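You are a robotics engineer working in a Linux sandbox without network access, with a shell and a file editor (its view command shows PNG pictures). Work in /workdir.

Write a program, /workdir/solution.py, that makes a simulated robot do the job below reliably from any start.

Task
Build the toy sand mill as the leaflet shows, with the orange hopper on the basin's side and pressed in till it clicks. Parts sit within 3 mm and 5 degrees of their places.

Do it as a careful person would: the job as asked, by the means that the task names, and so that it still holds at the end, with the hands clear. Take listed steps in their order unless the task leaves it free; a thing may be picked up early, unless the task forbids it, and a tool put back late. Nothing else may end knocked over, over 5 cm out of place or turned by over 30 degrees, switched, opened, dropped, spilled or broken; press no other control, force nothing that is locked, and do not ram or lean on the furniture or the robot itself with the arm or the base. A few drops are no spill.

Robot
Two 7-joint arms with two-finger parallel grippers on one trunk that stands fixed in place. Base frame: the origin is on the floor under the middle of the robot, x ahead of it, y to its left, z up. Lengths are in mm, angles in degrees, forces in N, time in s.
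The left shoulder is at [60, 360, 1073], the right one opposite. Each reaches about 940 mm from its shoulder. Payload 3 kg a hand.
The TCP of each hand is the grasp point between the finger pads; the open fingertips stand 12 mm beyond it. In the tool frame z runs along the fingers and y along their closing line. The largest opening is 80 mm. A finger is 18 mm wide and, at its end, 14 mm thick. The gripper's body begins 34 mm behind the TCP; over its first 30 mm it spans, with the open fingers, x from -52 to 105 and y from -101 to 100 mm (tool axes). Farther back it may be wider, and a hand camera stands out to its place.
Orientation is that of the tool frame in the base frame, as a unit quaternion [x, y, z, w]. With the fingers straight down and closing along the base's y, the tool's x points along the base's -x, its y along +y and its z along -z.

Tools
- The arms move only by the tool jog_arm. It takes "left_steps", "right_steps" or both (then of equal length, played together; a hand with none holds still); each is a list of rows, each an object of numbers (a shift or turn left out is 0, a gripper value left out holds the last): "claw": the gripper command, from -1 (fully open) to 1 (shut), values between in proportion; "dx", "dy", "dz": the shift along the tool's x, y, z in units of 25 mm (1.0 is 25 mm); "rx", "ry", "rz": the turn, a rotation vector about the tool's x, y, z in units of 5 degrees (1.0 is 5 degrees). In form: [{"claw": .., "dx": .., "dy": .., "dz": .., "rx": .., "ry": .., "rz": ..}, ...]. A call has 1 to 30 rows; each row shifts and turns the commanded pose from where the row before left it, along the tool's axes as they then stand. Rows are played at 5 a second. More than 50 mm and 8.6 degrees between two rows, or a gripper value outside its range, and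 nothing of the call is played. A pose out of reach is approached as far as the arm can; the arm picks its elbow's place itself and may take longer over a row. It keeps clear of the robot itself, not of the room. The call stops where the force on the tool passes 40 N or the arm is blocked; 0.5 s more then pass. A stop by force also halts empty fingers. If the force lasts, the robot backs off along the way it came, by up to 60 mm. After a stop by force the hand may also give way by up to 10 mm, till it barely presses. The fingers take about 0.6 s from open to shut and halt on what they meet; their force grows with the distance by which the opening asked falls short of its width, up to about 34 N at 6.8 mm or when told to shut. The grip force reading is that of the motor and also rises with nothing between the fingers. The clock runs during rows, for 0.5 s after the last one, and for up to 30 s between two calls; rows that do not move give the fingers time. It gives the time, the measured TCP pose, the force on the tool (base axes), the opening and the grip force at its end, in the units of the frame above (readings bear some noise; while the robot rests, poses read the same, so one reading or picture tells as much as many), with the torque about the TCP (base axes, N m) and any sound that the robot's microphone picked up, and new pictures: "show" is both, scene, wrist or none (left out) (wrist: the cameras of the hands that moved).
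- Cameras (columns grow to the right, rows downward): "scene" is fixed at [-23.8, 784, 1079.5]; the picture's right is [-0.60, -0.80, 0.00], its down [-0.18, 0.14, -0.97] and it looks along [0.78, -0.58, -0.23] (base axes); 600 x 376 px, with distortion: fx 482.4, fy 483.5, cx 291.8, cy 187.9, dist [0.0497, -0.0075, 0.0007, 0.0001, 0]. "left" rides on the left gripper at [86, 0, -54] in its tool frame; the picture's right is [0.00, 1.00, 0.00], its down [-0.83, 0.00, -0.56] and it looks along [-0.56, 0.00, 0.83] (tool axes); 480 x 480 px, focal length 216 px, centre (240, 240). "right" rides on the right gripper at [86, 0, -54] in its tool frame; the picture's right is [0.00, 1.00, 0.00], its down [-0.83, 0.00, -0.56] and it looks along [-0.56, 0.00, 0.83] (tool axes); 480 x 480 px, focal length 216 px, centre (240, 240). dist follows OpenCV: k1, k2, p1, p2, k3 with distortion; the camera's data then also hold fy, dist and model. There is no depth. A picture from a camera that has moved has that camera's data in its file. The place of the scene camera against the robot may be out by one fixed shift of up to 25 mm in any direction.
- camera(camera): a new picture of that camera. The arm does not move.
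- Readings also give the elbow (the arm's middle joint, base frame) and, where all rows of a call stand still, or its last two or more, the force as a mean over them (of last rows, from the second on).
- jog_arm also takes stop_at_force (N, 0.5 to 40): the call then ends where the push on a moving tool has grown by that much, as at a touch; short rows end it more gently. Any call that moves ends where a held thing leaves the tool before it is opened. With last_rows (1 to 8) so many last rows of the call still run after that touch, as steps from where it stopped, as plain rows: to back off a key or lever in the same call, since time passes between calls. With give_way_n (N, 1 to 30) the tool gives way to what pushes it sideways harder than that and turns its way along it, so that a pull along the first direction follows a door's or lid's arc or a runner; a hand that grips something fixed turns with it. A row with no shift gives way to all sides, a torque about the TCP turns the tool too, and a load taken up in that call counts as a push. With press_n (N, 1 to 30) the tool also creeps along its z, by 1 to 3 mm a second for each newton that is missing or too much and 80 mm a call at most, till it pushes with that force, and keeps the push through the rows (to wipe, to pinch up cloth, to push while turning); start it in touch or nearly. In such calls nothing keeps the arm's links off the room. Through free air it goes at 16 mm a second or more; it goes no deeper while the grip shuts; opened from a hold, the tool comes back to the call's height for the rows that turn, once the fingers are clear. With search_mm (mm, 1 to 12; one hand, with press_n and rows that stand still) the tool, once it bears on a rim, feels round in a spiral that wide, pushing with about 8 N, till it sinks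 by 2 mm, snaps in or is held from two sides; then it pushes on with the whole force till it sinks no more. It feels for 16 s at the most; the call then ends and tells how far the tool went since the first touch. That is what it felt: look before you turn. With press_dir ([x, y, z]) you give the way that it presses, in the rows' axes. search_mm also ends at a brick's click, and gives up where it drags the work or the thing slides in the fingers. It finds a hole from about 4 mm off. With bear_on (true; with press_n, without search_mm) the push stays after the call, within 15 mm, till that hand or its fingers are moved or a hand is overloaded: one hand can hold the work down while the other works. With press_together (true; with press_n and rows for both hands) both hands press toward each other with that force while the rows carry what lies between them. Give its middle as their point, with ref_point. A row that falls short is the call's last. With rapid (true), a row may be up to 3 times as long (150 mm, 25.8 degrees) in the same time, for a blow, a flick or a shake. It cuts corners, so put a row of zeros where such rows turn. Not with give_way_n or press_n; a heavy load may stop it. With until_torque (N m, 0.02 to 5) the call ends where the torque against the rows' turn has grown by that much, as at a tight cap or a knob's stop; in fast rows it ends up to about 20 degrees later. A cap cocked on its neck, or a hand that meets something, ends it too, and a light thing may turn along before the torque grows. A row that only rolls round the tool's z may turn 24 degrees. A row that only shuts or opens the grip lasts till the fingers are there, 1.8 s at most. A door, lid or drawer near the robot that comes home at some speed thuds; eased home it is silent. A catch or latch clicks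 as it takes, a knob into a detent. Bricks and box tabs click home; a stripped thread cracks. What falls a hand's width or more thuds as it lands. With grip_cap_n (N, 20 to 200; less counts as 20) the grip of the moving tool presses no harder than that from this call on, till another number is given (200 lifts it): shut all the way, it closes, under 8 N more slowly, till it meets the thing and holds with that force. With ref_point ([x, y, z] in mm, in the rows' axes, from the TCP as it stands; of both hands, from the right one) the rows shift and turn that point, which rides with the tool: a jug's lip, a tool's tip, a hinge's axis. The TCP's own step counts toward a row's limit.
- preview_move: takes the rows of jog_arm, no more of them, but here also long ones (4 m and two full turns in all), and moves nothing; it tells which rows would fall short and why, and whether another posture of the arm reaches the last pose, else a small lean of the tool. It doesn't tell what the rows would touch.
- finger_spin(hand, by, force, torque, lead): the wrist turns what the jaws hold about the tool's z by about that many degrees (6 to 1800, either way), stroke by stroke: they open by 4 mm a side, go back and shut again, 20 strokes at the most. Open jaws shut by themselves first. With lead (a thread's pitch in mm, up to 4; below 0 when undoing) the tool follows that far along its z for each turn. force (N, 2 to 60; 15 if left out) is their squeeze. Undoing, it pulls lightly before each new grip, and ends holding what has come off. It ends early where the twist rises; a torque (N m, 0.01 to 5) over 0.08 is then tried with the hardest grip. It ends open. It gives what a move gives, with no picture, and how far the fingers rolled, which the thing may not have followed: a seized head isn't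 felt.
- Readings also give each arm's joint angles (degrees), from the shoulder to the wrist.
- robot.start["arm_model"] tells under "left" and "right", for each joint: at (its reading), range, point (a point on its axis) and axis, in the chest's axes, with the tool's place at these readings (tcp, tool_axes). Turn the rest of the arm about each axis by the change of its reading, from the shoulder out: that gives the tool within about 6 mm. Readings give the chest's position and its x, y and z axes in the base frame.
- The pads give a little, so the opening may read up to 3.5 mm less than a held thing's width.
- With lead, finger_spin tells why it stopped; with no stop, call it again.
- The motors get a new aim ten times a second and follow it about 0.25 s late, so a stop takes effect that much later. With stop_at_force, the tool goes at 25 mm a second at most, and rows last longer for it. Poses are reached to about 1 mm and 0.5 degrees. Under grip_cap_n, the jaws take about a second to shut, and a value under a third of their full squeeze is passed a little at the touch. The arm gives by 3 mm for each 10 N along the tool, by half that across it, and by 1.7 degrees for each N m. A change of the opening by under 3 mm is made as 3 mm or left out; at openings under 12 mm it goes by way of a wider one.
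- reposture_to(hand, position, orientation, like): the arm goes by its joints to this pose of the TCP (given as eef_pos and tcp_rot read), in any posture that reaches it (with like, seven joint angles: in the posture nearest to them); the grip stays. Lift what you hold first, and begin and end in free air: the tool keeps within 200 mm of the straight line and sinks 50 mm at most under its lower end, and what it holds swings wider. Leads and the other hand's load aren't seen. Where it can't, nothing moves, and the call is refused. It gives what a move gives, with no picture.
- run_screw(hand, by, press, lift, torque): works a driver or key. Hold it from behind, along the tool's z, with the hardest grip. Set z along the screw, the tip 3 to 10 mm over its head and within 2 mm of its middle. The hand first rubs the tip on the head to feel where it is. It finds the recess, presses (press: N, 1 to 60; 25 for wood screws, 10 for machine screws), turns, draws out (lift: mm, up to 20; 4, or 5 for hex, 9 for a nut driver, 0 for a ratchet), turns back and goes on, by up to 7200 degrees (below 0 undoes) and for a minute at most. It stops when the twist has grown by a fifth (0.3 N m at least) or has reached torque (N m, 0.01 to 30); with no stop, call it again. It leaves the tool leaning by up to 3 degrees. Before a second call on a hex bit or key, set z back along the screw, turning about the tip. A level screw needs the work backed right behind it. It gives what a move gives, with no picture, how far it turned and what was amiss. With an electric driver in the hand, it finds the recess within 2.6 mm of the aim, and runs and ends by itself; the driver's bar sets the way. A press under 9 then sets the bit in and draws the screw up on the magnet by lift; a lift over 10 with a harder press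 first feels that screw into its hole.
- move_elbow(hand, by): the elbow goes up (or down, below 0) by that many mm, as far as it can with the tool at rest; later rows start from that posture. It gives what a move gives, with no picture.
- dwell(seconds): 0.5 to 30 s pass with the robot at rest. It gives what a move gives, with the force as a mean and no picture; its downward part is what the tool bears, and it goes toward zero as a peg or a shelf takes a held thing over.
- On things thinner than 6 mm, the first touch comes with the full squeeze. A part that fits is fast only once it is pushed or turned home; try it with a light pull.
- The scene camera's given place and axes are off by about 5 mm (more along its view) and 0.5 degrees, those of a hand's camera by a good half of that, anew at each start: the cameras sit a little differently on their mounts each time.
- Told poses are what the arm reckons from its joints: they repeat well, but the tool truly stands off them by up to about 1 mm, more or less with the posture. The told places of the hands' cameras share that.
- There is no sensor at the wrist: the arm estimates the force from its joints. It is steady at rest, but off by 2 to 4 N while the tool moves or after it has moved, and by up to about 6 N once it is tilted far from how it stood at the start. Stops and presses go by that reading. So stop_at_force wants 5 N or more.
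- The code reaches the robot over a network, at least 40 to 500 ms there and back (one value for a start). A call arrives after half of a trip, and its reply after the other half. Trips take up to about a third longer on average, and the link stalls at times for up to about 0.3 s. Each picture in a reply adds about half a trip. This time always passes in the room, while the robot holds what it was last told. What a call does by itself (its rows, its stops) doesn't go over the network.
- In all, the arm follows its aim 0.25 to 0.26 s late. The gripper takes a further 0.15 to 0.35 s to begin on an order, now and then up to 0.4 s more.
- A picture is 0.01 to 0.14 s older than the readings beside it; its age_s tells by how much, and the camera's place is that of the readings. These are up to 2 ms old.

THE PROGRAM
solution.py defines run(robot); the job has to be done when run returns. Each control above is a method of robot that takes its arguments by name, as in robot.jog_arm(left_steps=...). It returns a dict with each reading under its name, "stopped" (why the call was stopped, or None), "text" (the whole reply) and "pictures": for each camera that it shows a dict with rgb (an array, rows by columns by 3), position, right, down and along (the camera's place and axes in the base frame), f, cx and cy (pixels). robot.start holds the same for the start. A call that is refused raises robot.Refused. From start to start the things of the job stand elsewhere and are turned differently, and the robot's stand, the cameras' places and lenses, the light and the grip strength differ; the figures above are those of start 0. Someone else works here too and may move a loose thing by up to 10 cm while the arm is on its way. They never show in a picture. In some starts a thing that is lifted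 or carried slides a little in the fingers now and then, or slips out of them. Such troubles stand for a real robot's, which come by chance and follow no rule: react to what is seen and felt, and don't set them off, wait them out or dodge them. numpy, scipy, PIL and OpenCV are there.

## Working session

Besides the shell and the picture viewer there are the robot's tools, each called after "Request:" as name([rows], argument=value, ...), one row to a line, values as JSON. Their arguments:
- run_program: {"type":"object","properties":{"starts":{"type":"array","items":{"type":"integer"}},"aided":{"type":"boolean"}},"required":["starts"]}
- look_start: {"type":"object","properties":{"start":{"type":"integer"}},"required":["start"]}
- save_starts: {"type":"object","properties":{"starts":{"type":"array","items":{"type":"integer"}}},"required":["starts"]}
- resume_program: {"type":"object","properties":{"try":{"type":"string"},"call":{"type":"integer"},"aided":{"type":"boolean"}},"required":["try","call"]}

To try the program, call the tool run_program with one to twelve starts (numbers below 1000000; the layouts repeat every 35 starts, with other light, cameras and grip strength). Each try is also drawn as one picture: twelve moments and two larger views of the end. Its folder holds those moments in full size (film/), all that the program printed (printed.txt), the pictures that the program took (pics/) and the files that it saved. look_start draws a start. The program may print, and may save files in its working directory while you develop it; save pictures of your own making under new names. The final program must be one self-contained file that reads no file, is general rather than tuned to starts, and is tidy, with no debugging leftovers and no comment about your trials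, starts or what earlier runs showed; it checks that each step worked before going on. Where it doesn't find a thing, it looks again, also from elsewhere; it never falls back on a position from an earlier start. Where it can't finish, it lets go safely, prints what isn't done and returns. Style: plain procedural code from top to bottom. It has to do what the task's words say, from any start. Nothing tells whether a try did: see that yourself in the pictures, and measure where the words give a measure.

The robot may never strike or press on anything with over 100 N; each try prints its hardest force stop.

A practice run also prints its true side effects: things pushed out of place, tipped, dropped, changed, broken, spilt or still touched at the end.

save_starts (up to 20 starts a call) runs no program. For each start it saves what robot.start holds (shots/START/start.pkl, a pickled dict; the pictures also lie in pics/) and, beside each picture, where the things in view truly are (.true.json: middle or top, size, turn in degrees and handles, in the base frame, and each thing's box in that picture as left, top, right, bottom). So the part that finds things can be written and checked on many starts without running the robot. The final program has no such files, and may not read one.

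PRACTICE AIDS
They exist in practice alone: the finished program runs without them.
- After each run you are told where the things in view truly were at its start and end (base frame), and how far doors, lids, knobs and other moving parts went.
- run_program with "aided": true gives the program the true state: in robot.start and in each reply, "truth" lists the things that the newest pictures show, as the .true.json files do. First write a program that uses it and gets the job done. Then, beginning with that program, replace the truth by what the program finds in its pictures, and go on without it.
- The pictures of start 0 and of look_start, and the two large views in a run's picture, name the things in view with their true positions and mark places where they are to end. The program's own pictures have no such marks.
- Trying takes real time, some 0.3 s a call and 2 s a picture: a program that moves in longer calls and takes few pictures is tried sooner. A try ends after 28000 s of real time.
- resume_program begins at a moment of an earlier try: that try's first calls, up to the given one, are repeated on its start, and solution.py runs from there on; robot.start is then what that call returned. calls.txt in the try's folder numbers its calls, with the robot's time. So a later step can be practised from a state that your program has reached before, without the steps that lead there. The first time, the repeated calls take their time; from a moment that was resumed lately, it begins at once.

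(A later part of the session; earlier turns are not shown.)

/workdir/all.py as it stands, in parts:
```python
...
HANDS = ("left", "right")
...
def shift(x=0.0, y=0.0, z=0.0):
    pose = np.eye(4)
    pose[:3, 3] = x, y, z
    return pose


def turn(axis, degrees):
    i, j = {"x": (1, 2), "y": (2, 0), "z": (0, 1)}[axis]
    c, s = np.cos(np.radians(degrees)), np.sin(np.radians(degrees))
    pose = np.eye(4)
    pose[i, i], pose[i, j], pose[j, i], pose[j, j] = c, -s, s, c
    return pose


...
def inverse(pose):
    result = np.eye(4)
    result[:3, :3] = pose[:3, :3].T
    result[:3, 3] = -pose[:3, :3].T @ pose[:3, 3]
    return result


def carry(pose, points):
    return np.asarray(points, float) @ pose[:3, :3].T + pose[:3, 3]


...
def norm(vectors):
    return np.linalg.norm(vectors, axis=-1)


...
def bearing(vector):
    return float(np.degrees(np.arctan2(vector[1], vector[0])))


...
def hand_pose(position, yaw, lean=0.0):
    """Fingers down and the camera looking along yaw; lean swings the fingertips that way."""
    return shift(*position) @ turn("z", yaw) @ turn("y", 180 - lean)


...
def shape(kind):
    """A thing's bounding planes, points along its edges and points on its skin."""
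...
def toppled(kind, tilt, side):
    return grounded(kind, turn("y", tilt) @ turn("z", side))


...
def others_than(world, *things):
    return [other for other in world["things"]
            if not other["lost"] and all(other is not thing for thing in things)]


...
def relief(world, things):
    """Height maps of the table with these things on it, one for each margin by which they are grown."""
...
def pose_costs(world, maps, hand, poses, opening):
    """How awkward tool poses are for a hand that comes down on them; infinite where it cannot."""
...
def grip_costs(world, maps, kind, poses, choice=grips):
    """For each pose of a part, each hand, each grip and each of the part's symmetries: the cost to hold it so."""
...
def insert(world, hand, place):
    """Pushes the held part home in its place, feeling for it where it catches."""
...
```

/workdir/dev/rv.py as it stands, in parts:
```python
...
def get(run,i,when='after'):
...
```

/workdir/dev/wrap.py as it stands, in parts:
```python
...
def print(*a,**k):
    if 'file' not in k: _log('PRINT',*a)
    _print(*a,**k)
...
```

```bash
cd /workdir && export OMP_NUM_THREADS=1 OPENBLAS_NUM_THREADS=1 && cat > /tmp/d.py <<'EOF'
import sys; sys.path.insert(0,'/workdir/dev')
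from rv import *
w,v,d=get('015_start17',56); w['tabletop']=ConvexHull([t['pose'][:2,3] for t in get('015_start17',8)[0]['things']]).equations
L=w['things'][0]; print('leaflet',L['pose'][:3,3].round(),bearing(L['pose'][:3,0]))
b=[t for t in w['things'] if t['kind']=='bridge'][0]
maps=relief(w,others_than(w,b)); print('bridge picks',grip_costs(w,maps,'bridge',[b['pose']],rescue_grips).min(),grip_costs(w,relief(w,others_than(w,b,L)),'bridge',[b['pose']],rescue_grips).min(),grip_costs(w,relief(w,[L]),'bridge',[b['pose']],rescue_grips).min(),grip_costs(w,relief(w,[]),'bridge',[b['pose']],rescue_grips).min())
w['things']=[t for t in w['things'] if t['kind']!='bridge']
f=[t for t in w['things'] if t['kind']=='flag'][0]; p=turn('z',-96)@toppled('flag',90,-72); f['pose']=shift(*([880,9]-carry(p,shape('flag')['middle'])[:2]),w['table'])@p; f['lost']=False
print(carry(inverse(L['pose'])@f['pose'],[[0,0,0],[0,0,85],[25,0,73]]).round())
thing=f; form=shape('flag'); skin=carry(thing["pose"], form["skin"]); top = skin[np.argmax(skin[:, 2] - 0.2 * norm((skin - skin.mean(axis=0))[:, :2]))]
tools = np.array([hand_pose(top, yaw, lean) @ shift(-7 * np.sign(lean), 0, -12) for yaw in range(0, 360, 15) for lean in range(-60, 61, 15)])
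for things in (others_than(w,f),[L],others_than(w,f,L),[]):
    maps=relief(w,things); print([pose_costs(w,maps,h,tools,0).min() for h in HANDS])
EOF
python3 /tmp/d.py; python3 dev/rv.py 015_start17 "[54,55,56,60]"
```

```text
leaflet [864. -80. 727.] -14.0
bridge picks inf inf 0.6300773333840732 0.6300773333840732
[[ -4. 134.  13.]
 [  7.  50.  13.]
 [-18.  58.   5.]]
[np.float64(inf), np.float64(inf)]
[np.float64(inf), np.float64(inf)]
[np.float64(inf), np.float64(inf)]
[np.float64(inf), np.float64(inf)]
```

View /workdir/pics/m.png

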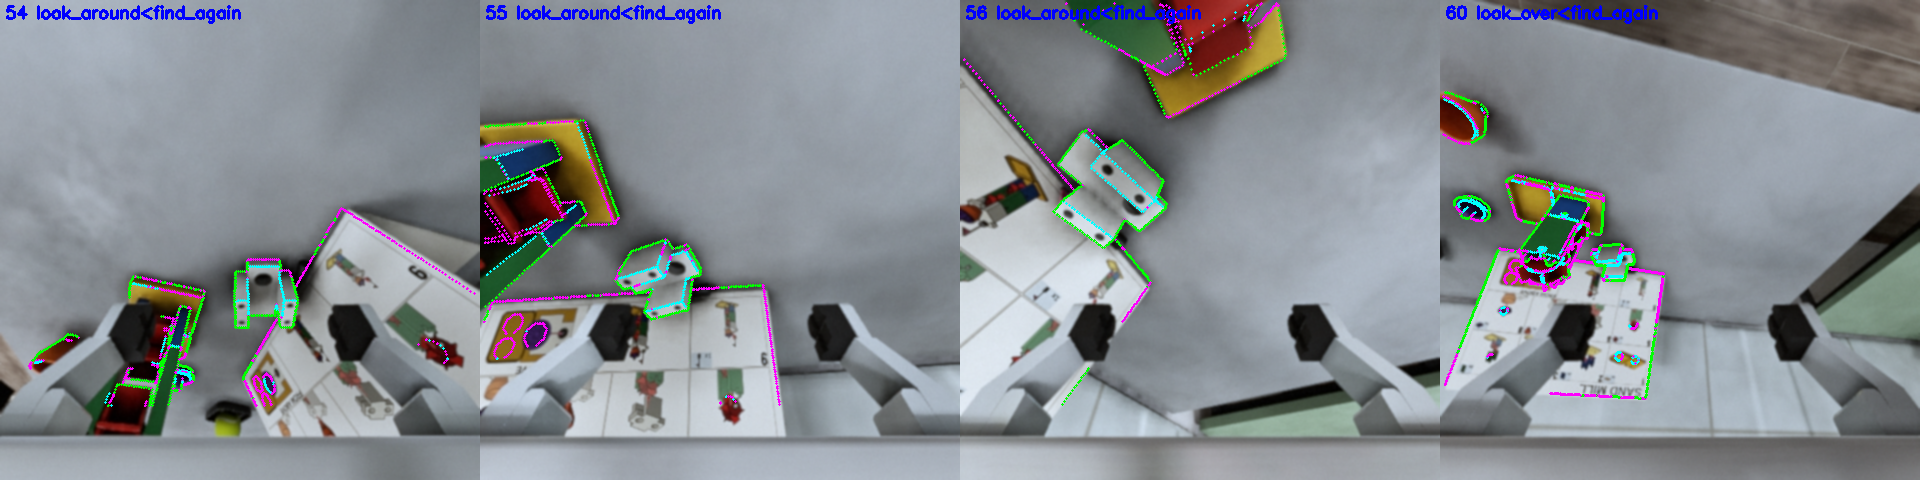

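```bash
cd /workdir && wc -l src/*.py dev/* && cat src/00_head.py src/50_plan.py
```

```text
    104 src/00_head.py
    234 src/10_shapes.py
    310 src/20_vision.py
    164 src/30_find.py
    122 src/40_arm.py
    333 src/50_plan.py
    462 src/60_task.py
      5 dev/b.sh
     39 dev/basic.py
  34203 dev/cal.pkl
      0 dev/dim.json
      0 dev/dim_out.json
     13 dev/ed.py
     27 dev/events.py
     28 dev/exp_probe.py
     21 dev/fing.py
     78 dev/fitdims.py
     14 dev/hop.py
     16 dev/leaf.py
      3 dev/lg.sh
      3 dev/mk.sh
     15 dev/mont.py
     35 dev/off.py
      7 dev/q.py
     32 dev/rect.py
     30 dev/reg.py
     27 dev/reg2.py
     12 dev/reg2s.py
     26 dev/reg3.py
     37 dev/rv.py
     70 dev/shapes_param.py
     28 dev/survey_test.py
      9 dev/t1.py
     11 dev/t14.py
     16 dev/t_br.py
     21 dev/t_mc.py
     60 dev/t_plan.py
      4 dev/t_resc.py
     23 dev/t_show.py
     28 dev/t_survey.py
      8 dev/v.py
     90 dev/vis0.py
     80 dev/wrap.py
  36848 total
"""Builds the toy sand mill in the order of its leaflet.

The parts are found by fitting shape models to the hand cameras' pictures. Each one is gripped,
measured in the fingers, lined up over its place, pushed home and checked before the next one.
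Lengths are in mm; a pose is a 4 x 4 matrix in the robot's base frame unless said otherwise.
"""
import functools
import itertools

import cv2
import numpy as np
from scipy.spatial import ConvexHull, KDTree
from scipy.spatial.transform import Rotation

HANDS = ("left", "right")
SIDE = {"left": 1, "right": -1}
OTHER = {"left": "right", "right": "left"}
UP = np.array([0.0, 0.0, 1.0])


class Setback(Exception):
    """A step did not work and has to be begun again."""


def require(condition, trouble):
    if not condition:
        raise Setback(trouble)


# ---------------------------------------------------------------- poses

def shift(x=0.0, y=0.0, z=0.0):
    pose = np.eye(4)
    pose[:3, 3] = x, y, z
    return pose


def turn(axis, degrees):
    i, j = {"x": (1, 2), "y": (2, 0), "z": (0, 1)}[axis]
    c, s = np.cos(np.radians(degrees)), np.sin(np.radians(degrees))
    pose = np.eye(4)
    pose[i, i], pose[i, j], pose[j, i], pose[j, j] = c, -s, s, c
    return pose


def twist(vector):
    """The pose of a shift followed by a rotation vector in radians."""
    pose = shift(*vector[:3])
    pose[:3, :3] = cv2.Rodrigues(np.array(vector[3:], float))[0]
    return pose


def inverse(pose):
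    result = np.eye(4)
    result[:3, :3] = pose[:3, :3].T
    result[:3, 3] = -pose[:3, :3].T @ pose[:3, 3]
    return result


def carry(pose, points):
    return np.asarray(points, float) @ pose[:3, :3].T + pose[:3, 3]


def rotvec(pose):
    return Rotation.from_matrix(pose[:3, :3]).as_rotvec()


def norm(vectors):
    return np.linalg.norm(vectors, axis=-1)


def unit(vectors):
    return vectors / (norm(vectors)[..., None] + 1e-9)


def bearing(vector):
    return float(np.degrees(np.arctan2(vector[1], vector[0])))


def angle_between(a, b):
    return float(np.degrees(np.arccos(np.clip(a @ b, -1, 1))))


def gap(a, b):
    """The distance and the angle in degrees between two poses."""
    cosine = (np.sum(a[:3, :3] * b[:3, :3]) - 1) / 2
    return float(norm(a[:3, 3] - b[:3, 3])), float(np.degrees(np.arccos(np.clip(cosine, -1, 1))))


def blend(a, b, share):
    pose = a @ twist([0, 0, 0, *(share * rotvec(inverse(a) @ b))])
    pose[:3, 3] = a[:3, 3] + share * (b[:3, 3] - a[:3, 3])
    return pose


def raised(pose, by):
    return shift(z=by) @ pose


def hand_pose(position, yaw, lean=0.0):
    """Fingers down and the camera looking along yaw; lean swings the fingertips that way."""
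    return shift(*position) @ turn("z", yaw) @ turn("y", 180 - lean)


# ---------------------------------------------------------------- keeping clear

GRID = 2
MARGINS = (2, 6, 10, 16, 26)
TIGHTNESS = np.array([np.inf, 3.0, 1.0, 0.4, 0.15, 0.0])
REGRIP = 2.5
MAKESHIFT = 6
DRAG = 25


def box_skin(x0, x1, y0, y1, z0, z1, spacing):
    low, high = np.array([x0, y0, z0]), np.array([x1, y1, z1])
    lines = [np.linspace(a, b, 2 + int((b - a) / spacing)) for a, b in zip(low, high)]
    points = np.stack(np.meshgrid(*lines), axis=-1).reshape(-1, 3)
    return points[((points == low) | (points == high)).any(axis=1)]


@functools.cache
def hand_points(opening):
    """Points on the fingers, the palm, the camera, the box opposite it and the wrist, in the tool frame."""
    finger = np.vstack([box_skin(-9.5, 9.5, 0, 14.5, -6, 12, 5), box_skin(-11, 11, 6, 27, -34, -6, 7)])
    finger[:, 1] += opening / 2
    return np.vstack([finger, finger * [1, -1, 1], box_skin(-33, 33, -103, 103, -100, -34, 9),
                      box_skin(33, 98, -22, 22, -90, -47, 9), box_skin(108, 109, -22, 22, -90, -58, 9),
                      box_skin(-52, -33, -50, 50, -90, -41, 9),
                      box_skin(-55, 55, -55, 55, -260, -100, 20)]).astype(np.float32)


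def is_sound(tools, opening, table):
    """Which tool poses point downward enough and keep the hand off the table."""
    corners = hand_points(opening)[ConvexHull(hand_points(opening)).vertices]
    heights = (tools[:, 2, :3] @ corners.T).min(axis=1) + tools[:, 2, 3]
    return (tools[:, 2, 2] < -0.2) & (np.abs(tools[:, 2, 1]) < 0.6) & (heights > table + 1)


@functools.cache
def bulk(kind):
    """Points that mark the room a thing takes: the ball with its dish, the leaflet with the wall behind."""
    points = [shape(kind)["skin"], shape(kind)["edge"], shape(kind)["corners"]]
    if kind == "ball":
        points += [ring(radius, 20, count=120) for radius in range(30, 72, 4)]
    if kind == "leaflet":
        points += [carry(SHEET, box_skin(-8, 0, -222, 222, 0, 308, 4)), box_skin(175, 240, -900, 900, 899, 900, 5)]
    return np.vstack(points)


def cells_of(points, maps):
    cells = ((points[..., :2] - np.float32(WORKSPACE[:2])) / GRID + 0.5).astype(int)
    return cells[..., 0].clip(0, maps.shape[0] - 1), cells[..., 1].clip(0, maps.shape[1] - 1)


def relief(world, things):
    """Height maps of the table with these things on it, one for each margin by which they are grown."""
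    heights = np.zeros(np.subtract(WORKSPACE[2:], WORKSPACE[:2]) // GRID, np.float32)
    for thing in things:
        points = carry(thing["pose"], bulk(thing["kind"]))
        np.maximum.at(heights, cells_of(points, heights), np.float32(points[:, 2] - world["table"]))
    maps = []
    for margin, growth in zip(MARGINS, np.diff([0, *MARGINS]) // GRID):
        disc = np.hypot(*np.ogrid[-growth:growth + 1, -growth:growth + 1]) < growth + 0.5
        heights = cv2.dilate(heights, disc.astype(np.uint8))
        maps.append(np.where(heights > 0, heights + 0.7 * margin, 1) + np.float32(world["table"]))
    return np.stack(maps, axis=-1)


def lift_needed(maps, points, poses):
    """For each pose of some points and each margin, how much higher they would have to be to be clear."""
    poses = np.array(poses, np.float32)
    placed = points @ poses[:, :3, :3].transpose(0, 2, 1) + poses[:, None, :3, 3]
    return (maps[cells_of(placed, maps)] - placed[..., 2:]).max(axis=1)


def forearm_lift(world, maps, hand, joints):
    """For each posture, how much higher its forearm, which bulges to one side at the wrist, would have to be."""
    _, _, axes, places = forward(world["arm"][hand], joints)
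    wrist, to_elbow = world["chest"] + places[:, 4], places[:, 3] - places[:, 4]
    back, aside = axes[:, 4] * np.sum(axes[:, 4] * to_elbow, axis=1)[:, None], -SIDE[hand] * axes[:, 5]
    shares = np.linspace(0, 1, 11)
    spine = [wrist + share * back + bulge * np.clip(2.2 - 3 * share, 0, 1) * aside
             for share in shares[:9] for bulge in (-10, 40, 90)]
    spine += [wrist + share * to_elbow + side * axes[:, 3] for share in shares[8:] for side in (-55, 0, 55)]
    points = np.stack(spine, axis=1)[:, :, None] + lathe([(0, -54), (30, -44), (48, -15)], count=6)[5:]
    return (maps[(*cells_of(points, maps), -1)] - points[..., 2]).max(axis=(1, 2))


def pose_costs(world, maps, hand, poses, opening):
    """How awkward tool poses are for a hand that comes down on them; infinite where it cannot."""
    poses, costs = np.array(poses), np.full(len(poses), np.inf)
    wrists = poses[:, :3, 3] - 207 * poses[:, :3, 2]
    near = np.flatnonzero(is_sound(poses, opening, world["table"]) & (norm(wrists - shoulder(world, hand)) < 820))
    for first in range(0, len(near), 200):
        batch = near[first:first + 200]
        costs[batch] = TIGHTNESS[(lift_needed(maps, hand_points(opening), poses[batch]) <= 0).sum(axis=1)]
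    clear = np.flatnonzero(np.isfinite(costs))
    if len(clear):
        joints, strain = postures(world, hand, np.vstack([poses[clear], raised(poses[clear], 70)]))
        lift = forearm_lift(world, maps, hand, joints[:len(clear)])
        costs[clear] += 3 * (1 + poses[clear, 2, 2]) + 2 * np.abs(poses[clear, 2, 1])
        costs[clear] += strain.reshape(2, -1).max(axis=0) + np.where(lift > 0, np.inf, ramp(lift, -10, 10))
    return costs


def entry_to(tool, distance=30):
    """The pose above a grip from which the fingers slide round the part."""
    return shift(*(distance * unit(UP - tool[2, 1] * tool[:3, 1]))) @ tool


def inland(world, places):
    """How far places lie inside the piece of table on which the things stood at first."""
    return -(places[:, :2] @ world["tabletop"][:, :2].T + world["tabletop"][:, 2]).max(axis=1)


def exposure(world, maps, path):
    """A path's length, counting more where the held part would be over other things or off the table."""
    poses, form = path @ world["held"]["in_hand"], shape(world["held"]["kind"])
    middles = np.array([carry(pose, form["middle"]) for pose in poses])
    over = [maps[(*cells_of(carry(pose, form["cloud"]), maps), -1)].max() > world["table"] + 2 for pose in poses]
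    return norm(np.gradient(middles[:, :2], axis=0)) @ (0.5 + ramp(-inland(world, middles), 0, 40) * 3 + over)


def route(world, maps, hand, goal, points):
    """Tool poses across the table, high enough to be clear, from above the tool to above the goal."""
    direct, base = arc(world, hand, goal), shoulder(world, hand)
    bow = np.sin(np.linspace(0, np.pi, len(direct))).clip(0) ** 0.5
    courses = [np.array([shift(*(share * pull * unit((base - pose[:3, 3])[:2]))) @ pose
                         for share, pose in zip(bow, direct)])
               for pull in (0, 40, 90, 160, 240, -40, -90) if abs(pull) < 15 * len(direct)]
    if world["held"]:
        courses.sort(key=lambda course: exposure(world, maps, course))
    for level, course in itertools.product((4, 2, 1, 0), courses):
        path = course.copy()
        lift = lift_needed(maps, points, path)[:, level] + 2 + 2 * level
        for _ in range(3):
            heights = np.pad(path[:, 2, 3] + lift.clip(0), 1)
            heights = np.max([heights[:-2], heights[1:-1], heights[2:]], axis=0)
            path[:, 2, 3] = np.minimum(np.maximum.accumulate(heights), np.maximum.accumulate(heights[::-1])[::-1])
            joints, strain = postures(world, hand, path)
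            lift = 1.5 * (forearm_lift(world, maps, hand, joints) + 10 + 5 * level) + 5
            if not np.isfinite(strain[1:]).all():
                break
            if lift.max() <= 5:
                return list(path)
    return None


# ---------------------------------------------------------------- choosing grips

def pinches(kind):
    """Where the pads can go on an upright part: place, the hand's yaws, width, opening, and a cost."""
    if kind in FRAME_HEIGHT:
        top = FRAME_HEIGHT[kind]
        return [((0, 0, top - 19), [90], 52, 66, 0), ((0, 0, top - 10), [90], 52, 66, 1),
                ((0, 0, top - 19), [0], 16, 30, 0.3), ((0, 0, top - 13), [0], 16, 30, 1),
                ((-PEG_X, 0, top + 16), [30, 60, 120, 150, 210, 240, 300, 330], 8, 20, MAKESHIFT)]
    return {"wheel": [((0, 0, 20), [90], 32, 56, 0), ((0, 0, 31), [90], 40, 56, 1), ((0, 0, 23), [0], 36, 48, 1)],
            "bridge": [((0, 0, 30), [0, 180], 74, 80, 0), ((0, 0, 44), [0, 180], 74, 80, 1),
                       ((0, 32, 44), [90, 270], 52, 66, 3), ((0, -32, 44), [90, 270], 52, 66, 3)],
            "hopper": [((0, 0, 43), [0], 58, 74, 0), ((0, 0, 49), [0], 58, 74, 1)],
            "strainer": [((0, 0, 28), [0], 14, 26, 0), ((0, 0, 32), [0], 14, 26, 0.8)],
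            "flag": [((0, 0, 62), [0], 5, 20, 0), ((0, 0, 62), [180], 5, 20, 0.7),
                     ((0, 0, 50), range(30, 360, 60), 5, 64, 2)]}[kind]


def rescue_pinches(kind):
    """Where the pads can go on a fallen part: place, the hand's yaws, width and opening."""
    if kind in FRAME_HEIGHT:
        return [((0, 0, z), [yaw], width, width + 16)
                for z in (FRAME_HEIGHT[kind] - 22, 14) for yaw, width in ((90, 52), (0, 16))]
    return {"wheel": [((0, 0, 26), [90], 40, 56), ((0, 28, 0), [90, 120, 270, 300], 7, 22)],
            "bridge": [((0, 0, 30), [0, 180], 74, 80), ((36, 0, 45), [0, 180], 42, 58),
                       ((-42, 0, 45), [0, 180], 42, 58), ((0, PEG_Y, 22), [90, 270], 52, 68),
                       ((0, -PEG_Y, 22), [90, 270], 52, 68)],
            "hopper": [((0, 0, 44), [0], 58, 74), ((0, 0, 7), [0], 23, 40)],
            "strainer": [((0, 0, 11), [0], 58, 74), ((0, 0, 22), [0], 14, 28)],
            "flag": [((0, 0, 11), range(0, 360, 36), 20, 62)]}[kind]


def hits(kind, tool, points):
    """Whether points of a hand, whose pose is given in a part's frame, touch that part."""
    points = carry(tool, points)
    points = points[norm(points - shape(kind)["middle"]) < shape(kind)["radius"] + 1]
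    return (depth_in(shape(kind)["pieces"], points) > -0.4).any()


def can_close(kind, tool, width, opening):
    """Whether the pads, and nothing else of the hand, meet a part at the given width."""
    pad = box_skin(-7, 7, width / 2 - 2, width / 2, -5, 7, 3)
    return (hits(kind, tool, pad) and hits(kind, tool, pad * [1, -1, 1])
            and not any(hits(kind, tool, hand_points(between)) for between in range(width + 4, opening, 10)))


def landings(kind):
    """The ways to put a part on a table at height zero, each with a toll; some right themselves from a slant."""
    slants = {"flag": [15], "bridge": [15], "hopper": [90], "strainer": [20, 40, 60]}.get(kind, [])
    slanted = [(toppled(kind, slant, side), slant / 15 if slant < 90 else np.inf)
               for slant in slants for side in {side for _, side in FALLS[kind]}]
    return [(rests(kind)[0], 0), *slanted, *((rest, np.inf) for rest in rests(kind)[1:])]


@functools.cache
def grips(kind):
    """The ways to hold an upright part: the tool's pose in the part's frame, width, opening and cost."""
    found = []
    for place, yaws, width, opening, cost in pinches(kind):
        for yaw, lean in itertools.product(yaws, range(-60, 61, 15)):
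            pose = hand_pose(place, yaw, lean)
            if can_close(kind, pose, width, opening):
                poor_view = max(-lean, 0) / 60 + 2 * (kind == "bridge" and lean > 15)
                found.append({"pose": pose, "width": width, "opening": opening, "cost": cost + poor_view})
    return found


@functools.cache
def rescue_grips(kind):
    """The ways to hold a fallen part."""
    found = [{"pose": hand_pose(place, yaw, lean) @ shift(z=-back), "width": width, "opening": opening,
              "cost": back / 9} for place, yaws, width, opening in rescue_pinches(kind)
             for yaw, lean, back in itertools.product(yaws, range(-180, 180, 15), (4, 13))]
    return [grip for grip in found if can_close(kind, grip["pose"], grip["width"], grip["opening"])]


def grip_costs(world, maps, kind, poses, choice=grips):
    """For each pose of a part, each hand, each grip and each of the part's symmetries: the cost to hold it so."""
    tools = (np.array(poses)[:, None, None] @ np.array(symmetries(kind))
             @ np.array([grip["pose"] for grip in choice(kind)])[:, None])
    openings = np.array([grip["opening"] for grip in choice(kind)])
    costs = np.zeros((len(poses), len(HANDS), *tools.shape[1:3]))
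    for (h, hand), opening in itertools.product(enumerate(HANDS), set(openings)):
        some = tools[:, openings == opening]
        costs[:, h, openings == opening] = pose_costs(
            world, maps, hand, some.reshape(-1, 4, 4), opening).reshape(some.shape[:3])
    return costs + np.array([grip["cost"] / 2 for grip in choice(kind)])[:, None]


def free_spots(world, maps, kind):
    """Roomy places on the table to stand a part, those in reach of both arms first."""
    room = GRID * cv2.distanceTransform((maps[..., 0] < world["table"] + 2).astype(np.uint8), cv2.DIST_L2, 5)
    spots = np.stack(np.mgrid[WORKSPACE[0]:WORKSPACE[2]:15, WORKSPACE[1]:WORKSPACE[3]:15], axis=-1).reshape(-1, 2)
    unsure = [norm(spots - middle_of(thing)[:2]) - 100 - min(shape(thing["kind"])["radius"], 100)
              for thing in world["things"] if thing["lost"]]
    room = np.min([room[cells_of(spots, maps)], *unsure], axis=0) - norm(shape(kind)["corners"][:, :2]).max()
    far = np.array([norm(spots - shoulder(world, hand)[:2]) for hand in HANDS])
    merit = (room.clip(None, 70) + 0.3 * inland(world, spots).clip(None, 80)
             - 0.25 * (far.max(axis=0) - 720).clip(0, 160) - (far.min(axis=0) - 720).clip(0))
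    usable = (room > 14) & (inland(world, spots) > 0)
    chosen = []
    for spot in spots[usable][np.argsort(-merit[usable])]:
        if len(chosen) < 12 and all(norm(spot - other) > 65 for other in chosen):
            chosen.append(spot)
    return chosen


def first_move(thing, choice, picks, targets, places, tolls, direct=True):
    """The first move of the cheapest chain from target to target. A chain ends at a target for its toll."""
    for _ in range(2):
        onward = (places + tolls[:, None, None]).min(axis=0)
        tolls = np.minimum(tolls, REGRIP + (places + onward).min(axis=(1, 2)))
    tolls[0] += 0 if direct else np.inf
    total = (places + tolls[:, None, None])[..., None] + picks
    target, h, g, twin = np.unravel_index(total.argmin(), total.shape)
    return {"cost": total.min(), "thing": thing, "hand": HANDS[h], "grip": choice(thing["kind"])[g],
            "from": thing["pose"] @ symmetries(thing["kind"])[twin], "to": targets[target],
            "final": choice is grips and target == 0}


def plan_drag(world, thing, maps):
    """A move that puts the fingertips on a part that they cannot get round, and draws it toward the open."""
    form = shape(thing["kind"])
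    skin = carry(thing["pose"], form["skin"])
    top = skin[np.argmax(skin[:, 2] - 0.2 * norm((skin - skin.mean(axis=0))[:, :2]))]
    tools = np.array([hand_pose(top, yaw, lean) @ shift(-7 * np.sign(lean), 0, -12)
                      for yaw in range(0, 360, 15) for lean in range(-60, 61, 15)])
    moves = [{"cost": np.inf}]
    for way in (50 * unit(spot - top[:2]) for spot in free_spots(world, maps, thing["kind"])):
        poses = [shift(*(share * way)) @ thing["pose"] for share in (0.25, 0.5, 0.75, 1)]
        blocked = lift_needed(maps, form["cloud"], poses) > 5
        for hand in HANDS * (not blocked[:, 0].any()):
            costs = sum(pose_costs(world, maps, hand, shift(*(share * way)) @ tools, 0) for share in (0, 0.5, 1)) / 3
            moves.append({"cost": DRAG + costs.min() + blocked.sum(), "thing": thing, "hand": hand, "grip": None,
                          "tool": tools[costs.argmin()], "way": shift(*way)})
    return min(moves, key=lambda move: move["cost"])


def rescue_costs(world, maps, kind, poses):
    """The grip costs for poses of a part that lie alike, ruling out grips where it would catch on the hand."""
    costs = grip_costs(world, maps, kind, poses, rescue_grips)
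    for g, twin in np.argwhere(np.isfinite(costs).any(axis=(0, 1))):
        grip, pose = rescue_grips(kind)[g], poses[0] @ symmetries(kind)[twin]
        if any(hits(kind, inverse(pose) @ entry_to(pose @ grip["pose"], height), hand_points(grip["opening"]))
               for height in range(4, 60, 5)):
            costs[..., g, twin] = np.inf
    return costs


def plan_rescue(world, thing):
    """The first move on the best way to stand a fallen part up."""
    kind, maps = thing["kind"], relief(world, others_than(world, thing))
    picks = rescue_costs(world, maps, kind, [thing["pose"]])[0]
    spots = [shift(*spot, world["table"]) @ turn("z", yaw)
             for spot in free_spots(world, maps, kind)[:4] for yaw in range(0, 360, 45)]
    if not spots or np.isinf(picks).all():
        return plan_drag(world, thing, maps)
    targets = [spots @ rest for rest, _ in landings(kind)]
    places = np.vstack([rescue_costs(world, maps, kind, poses).min(axis=3) for poses in targets])
    tolls = np.repeat([toll for _, toll in landings(kind)], len(spots))
    return first_move(thing, rescue_grips, picks, np.vstack(targets), places, tolls)


def plan(world, thing, goal, coming=()):
    """The first move on the best way to bring a part to its goal, directly or by setting it down to regrip.

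    Where other things are coming first, the part is only moved to where they will not hem it in.
    """
    if angle_between(upward_axis(thing), UP) > 15:
        return plan_rescue(world, thing)
    kind, others = thing["kind"], others_than(world, thing)
    now = relief(world, others)
    then = relief(world, [*others, *coming]) if coming else now
    picks = grip_costs(world, now, kind, [thing["pose"]])[0]
    if np.isinf(picks).all() and not coming:
        return plan_drag(world, thing, now)
    places = grip_costs(world, then, kind, [goal]).min(axis=3)
    places[..., [grip["cost"] >= MAKESHIFT for grip in grips(kind)]] = np.inf
    stops = []
    if coming or (picks.min(axis=2) + places).min() > REGRIP + places.min():
        yaws = [0] if kind in ("hopper", "strainer") else range(0, 180, 45)
        stops = [shift(*spot, world["table"]) @ turn("z", yaw) @ rests(kind)[0]
                 for spot in free_spots(world, then, kind) for yaw in yaws]
    if stops:
        places = np.vstack([places, grip_costs(world, then, kind, stops).min(axis=3)])
    return first_move(thing, grips, picks, [goal, *stops], places, np.array([0] + [np.inf] * len(stops)), not coming)
```

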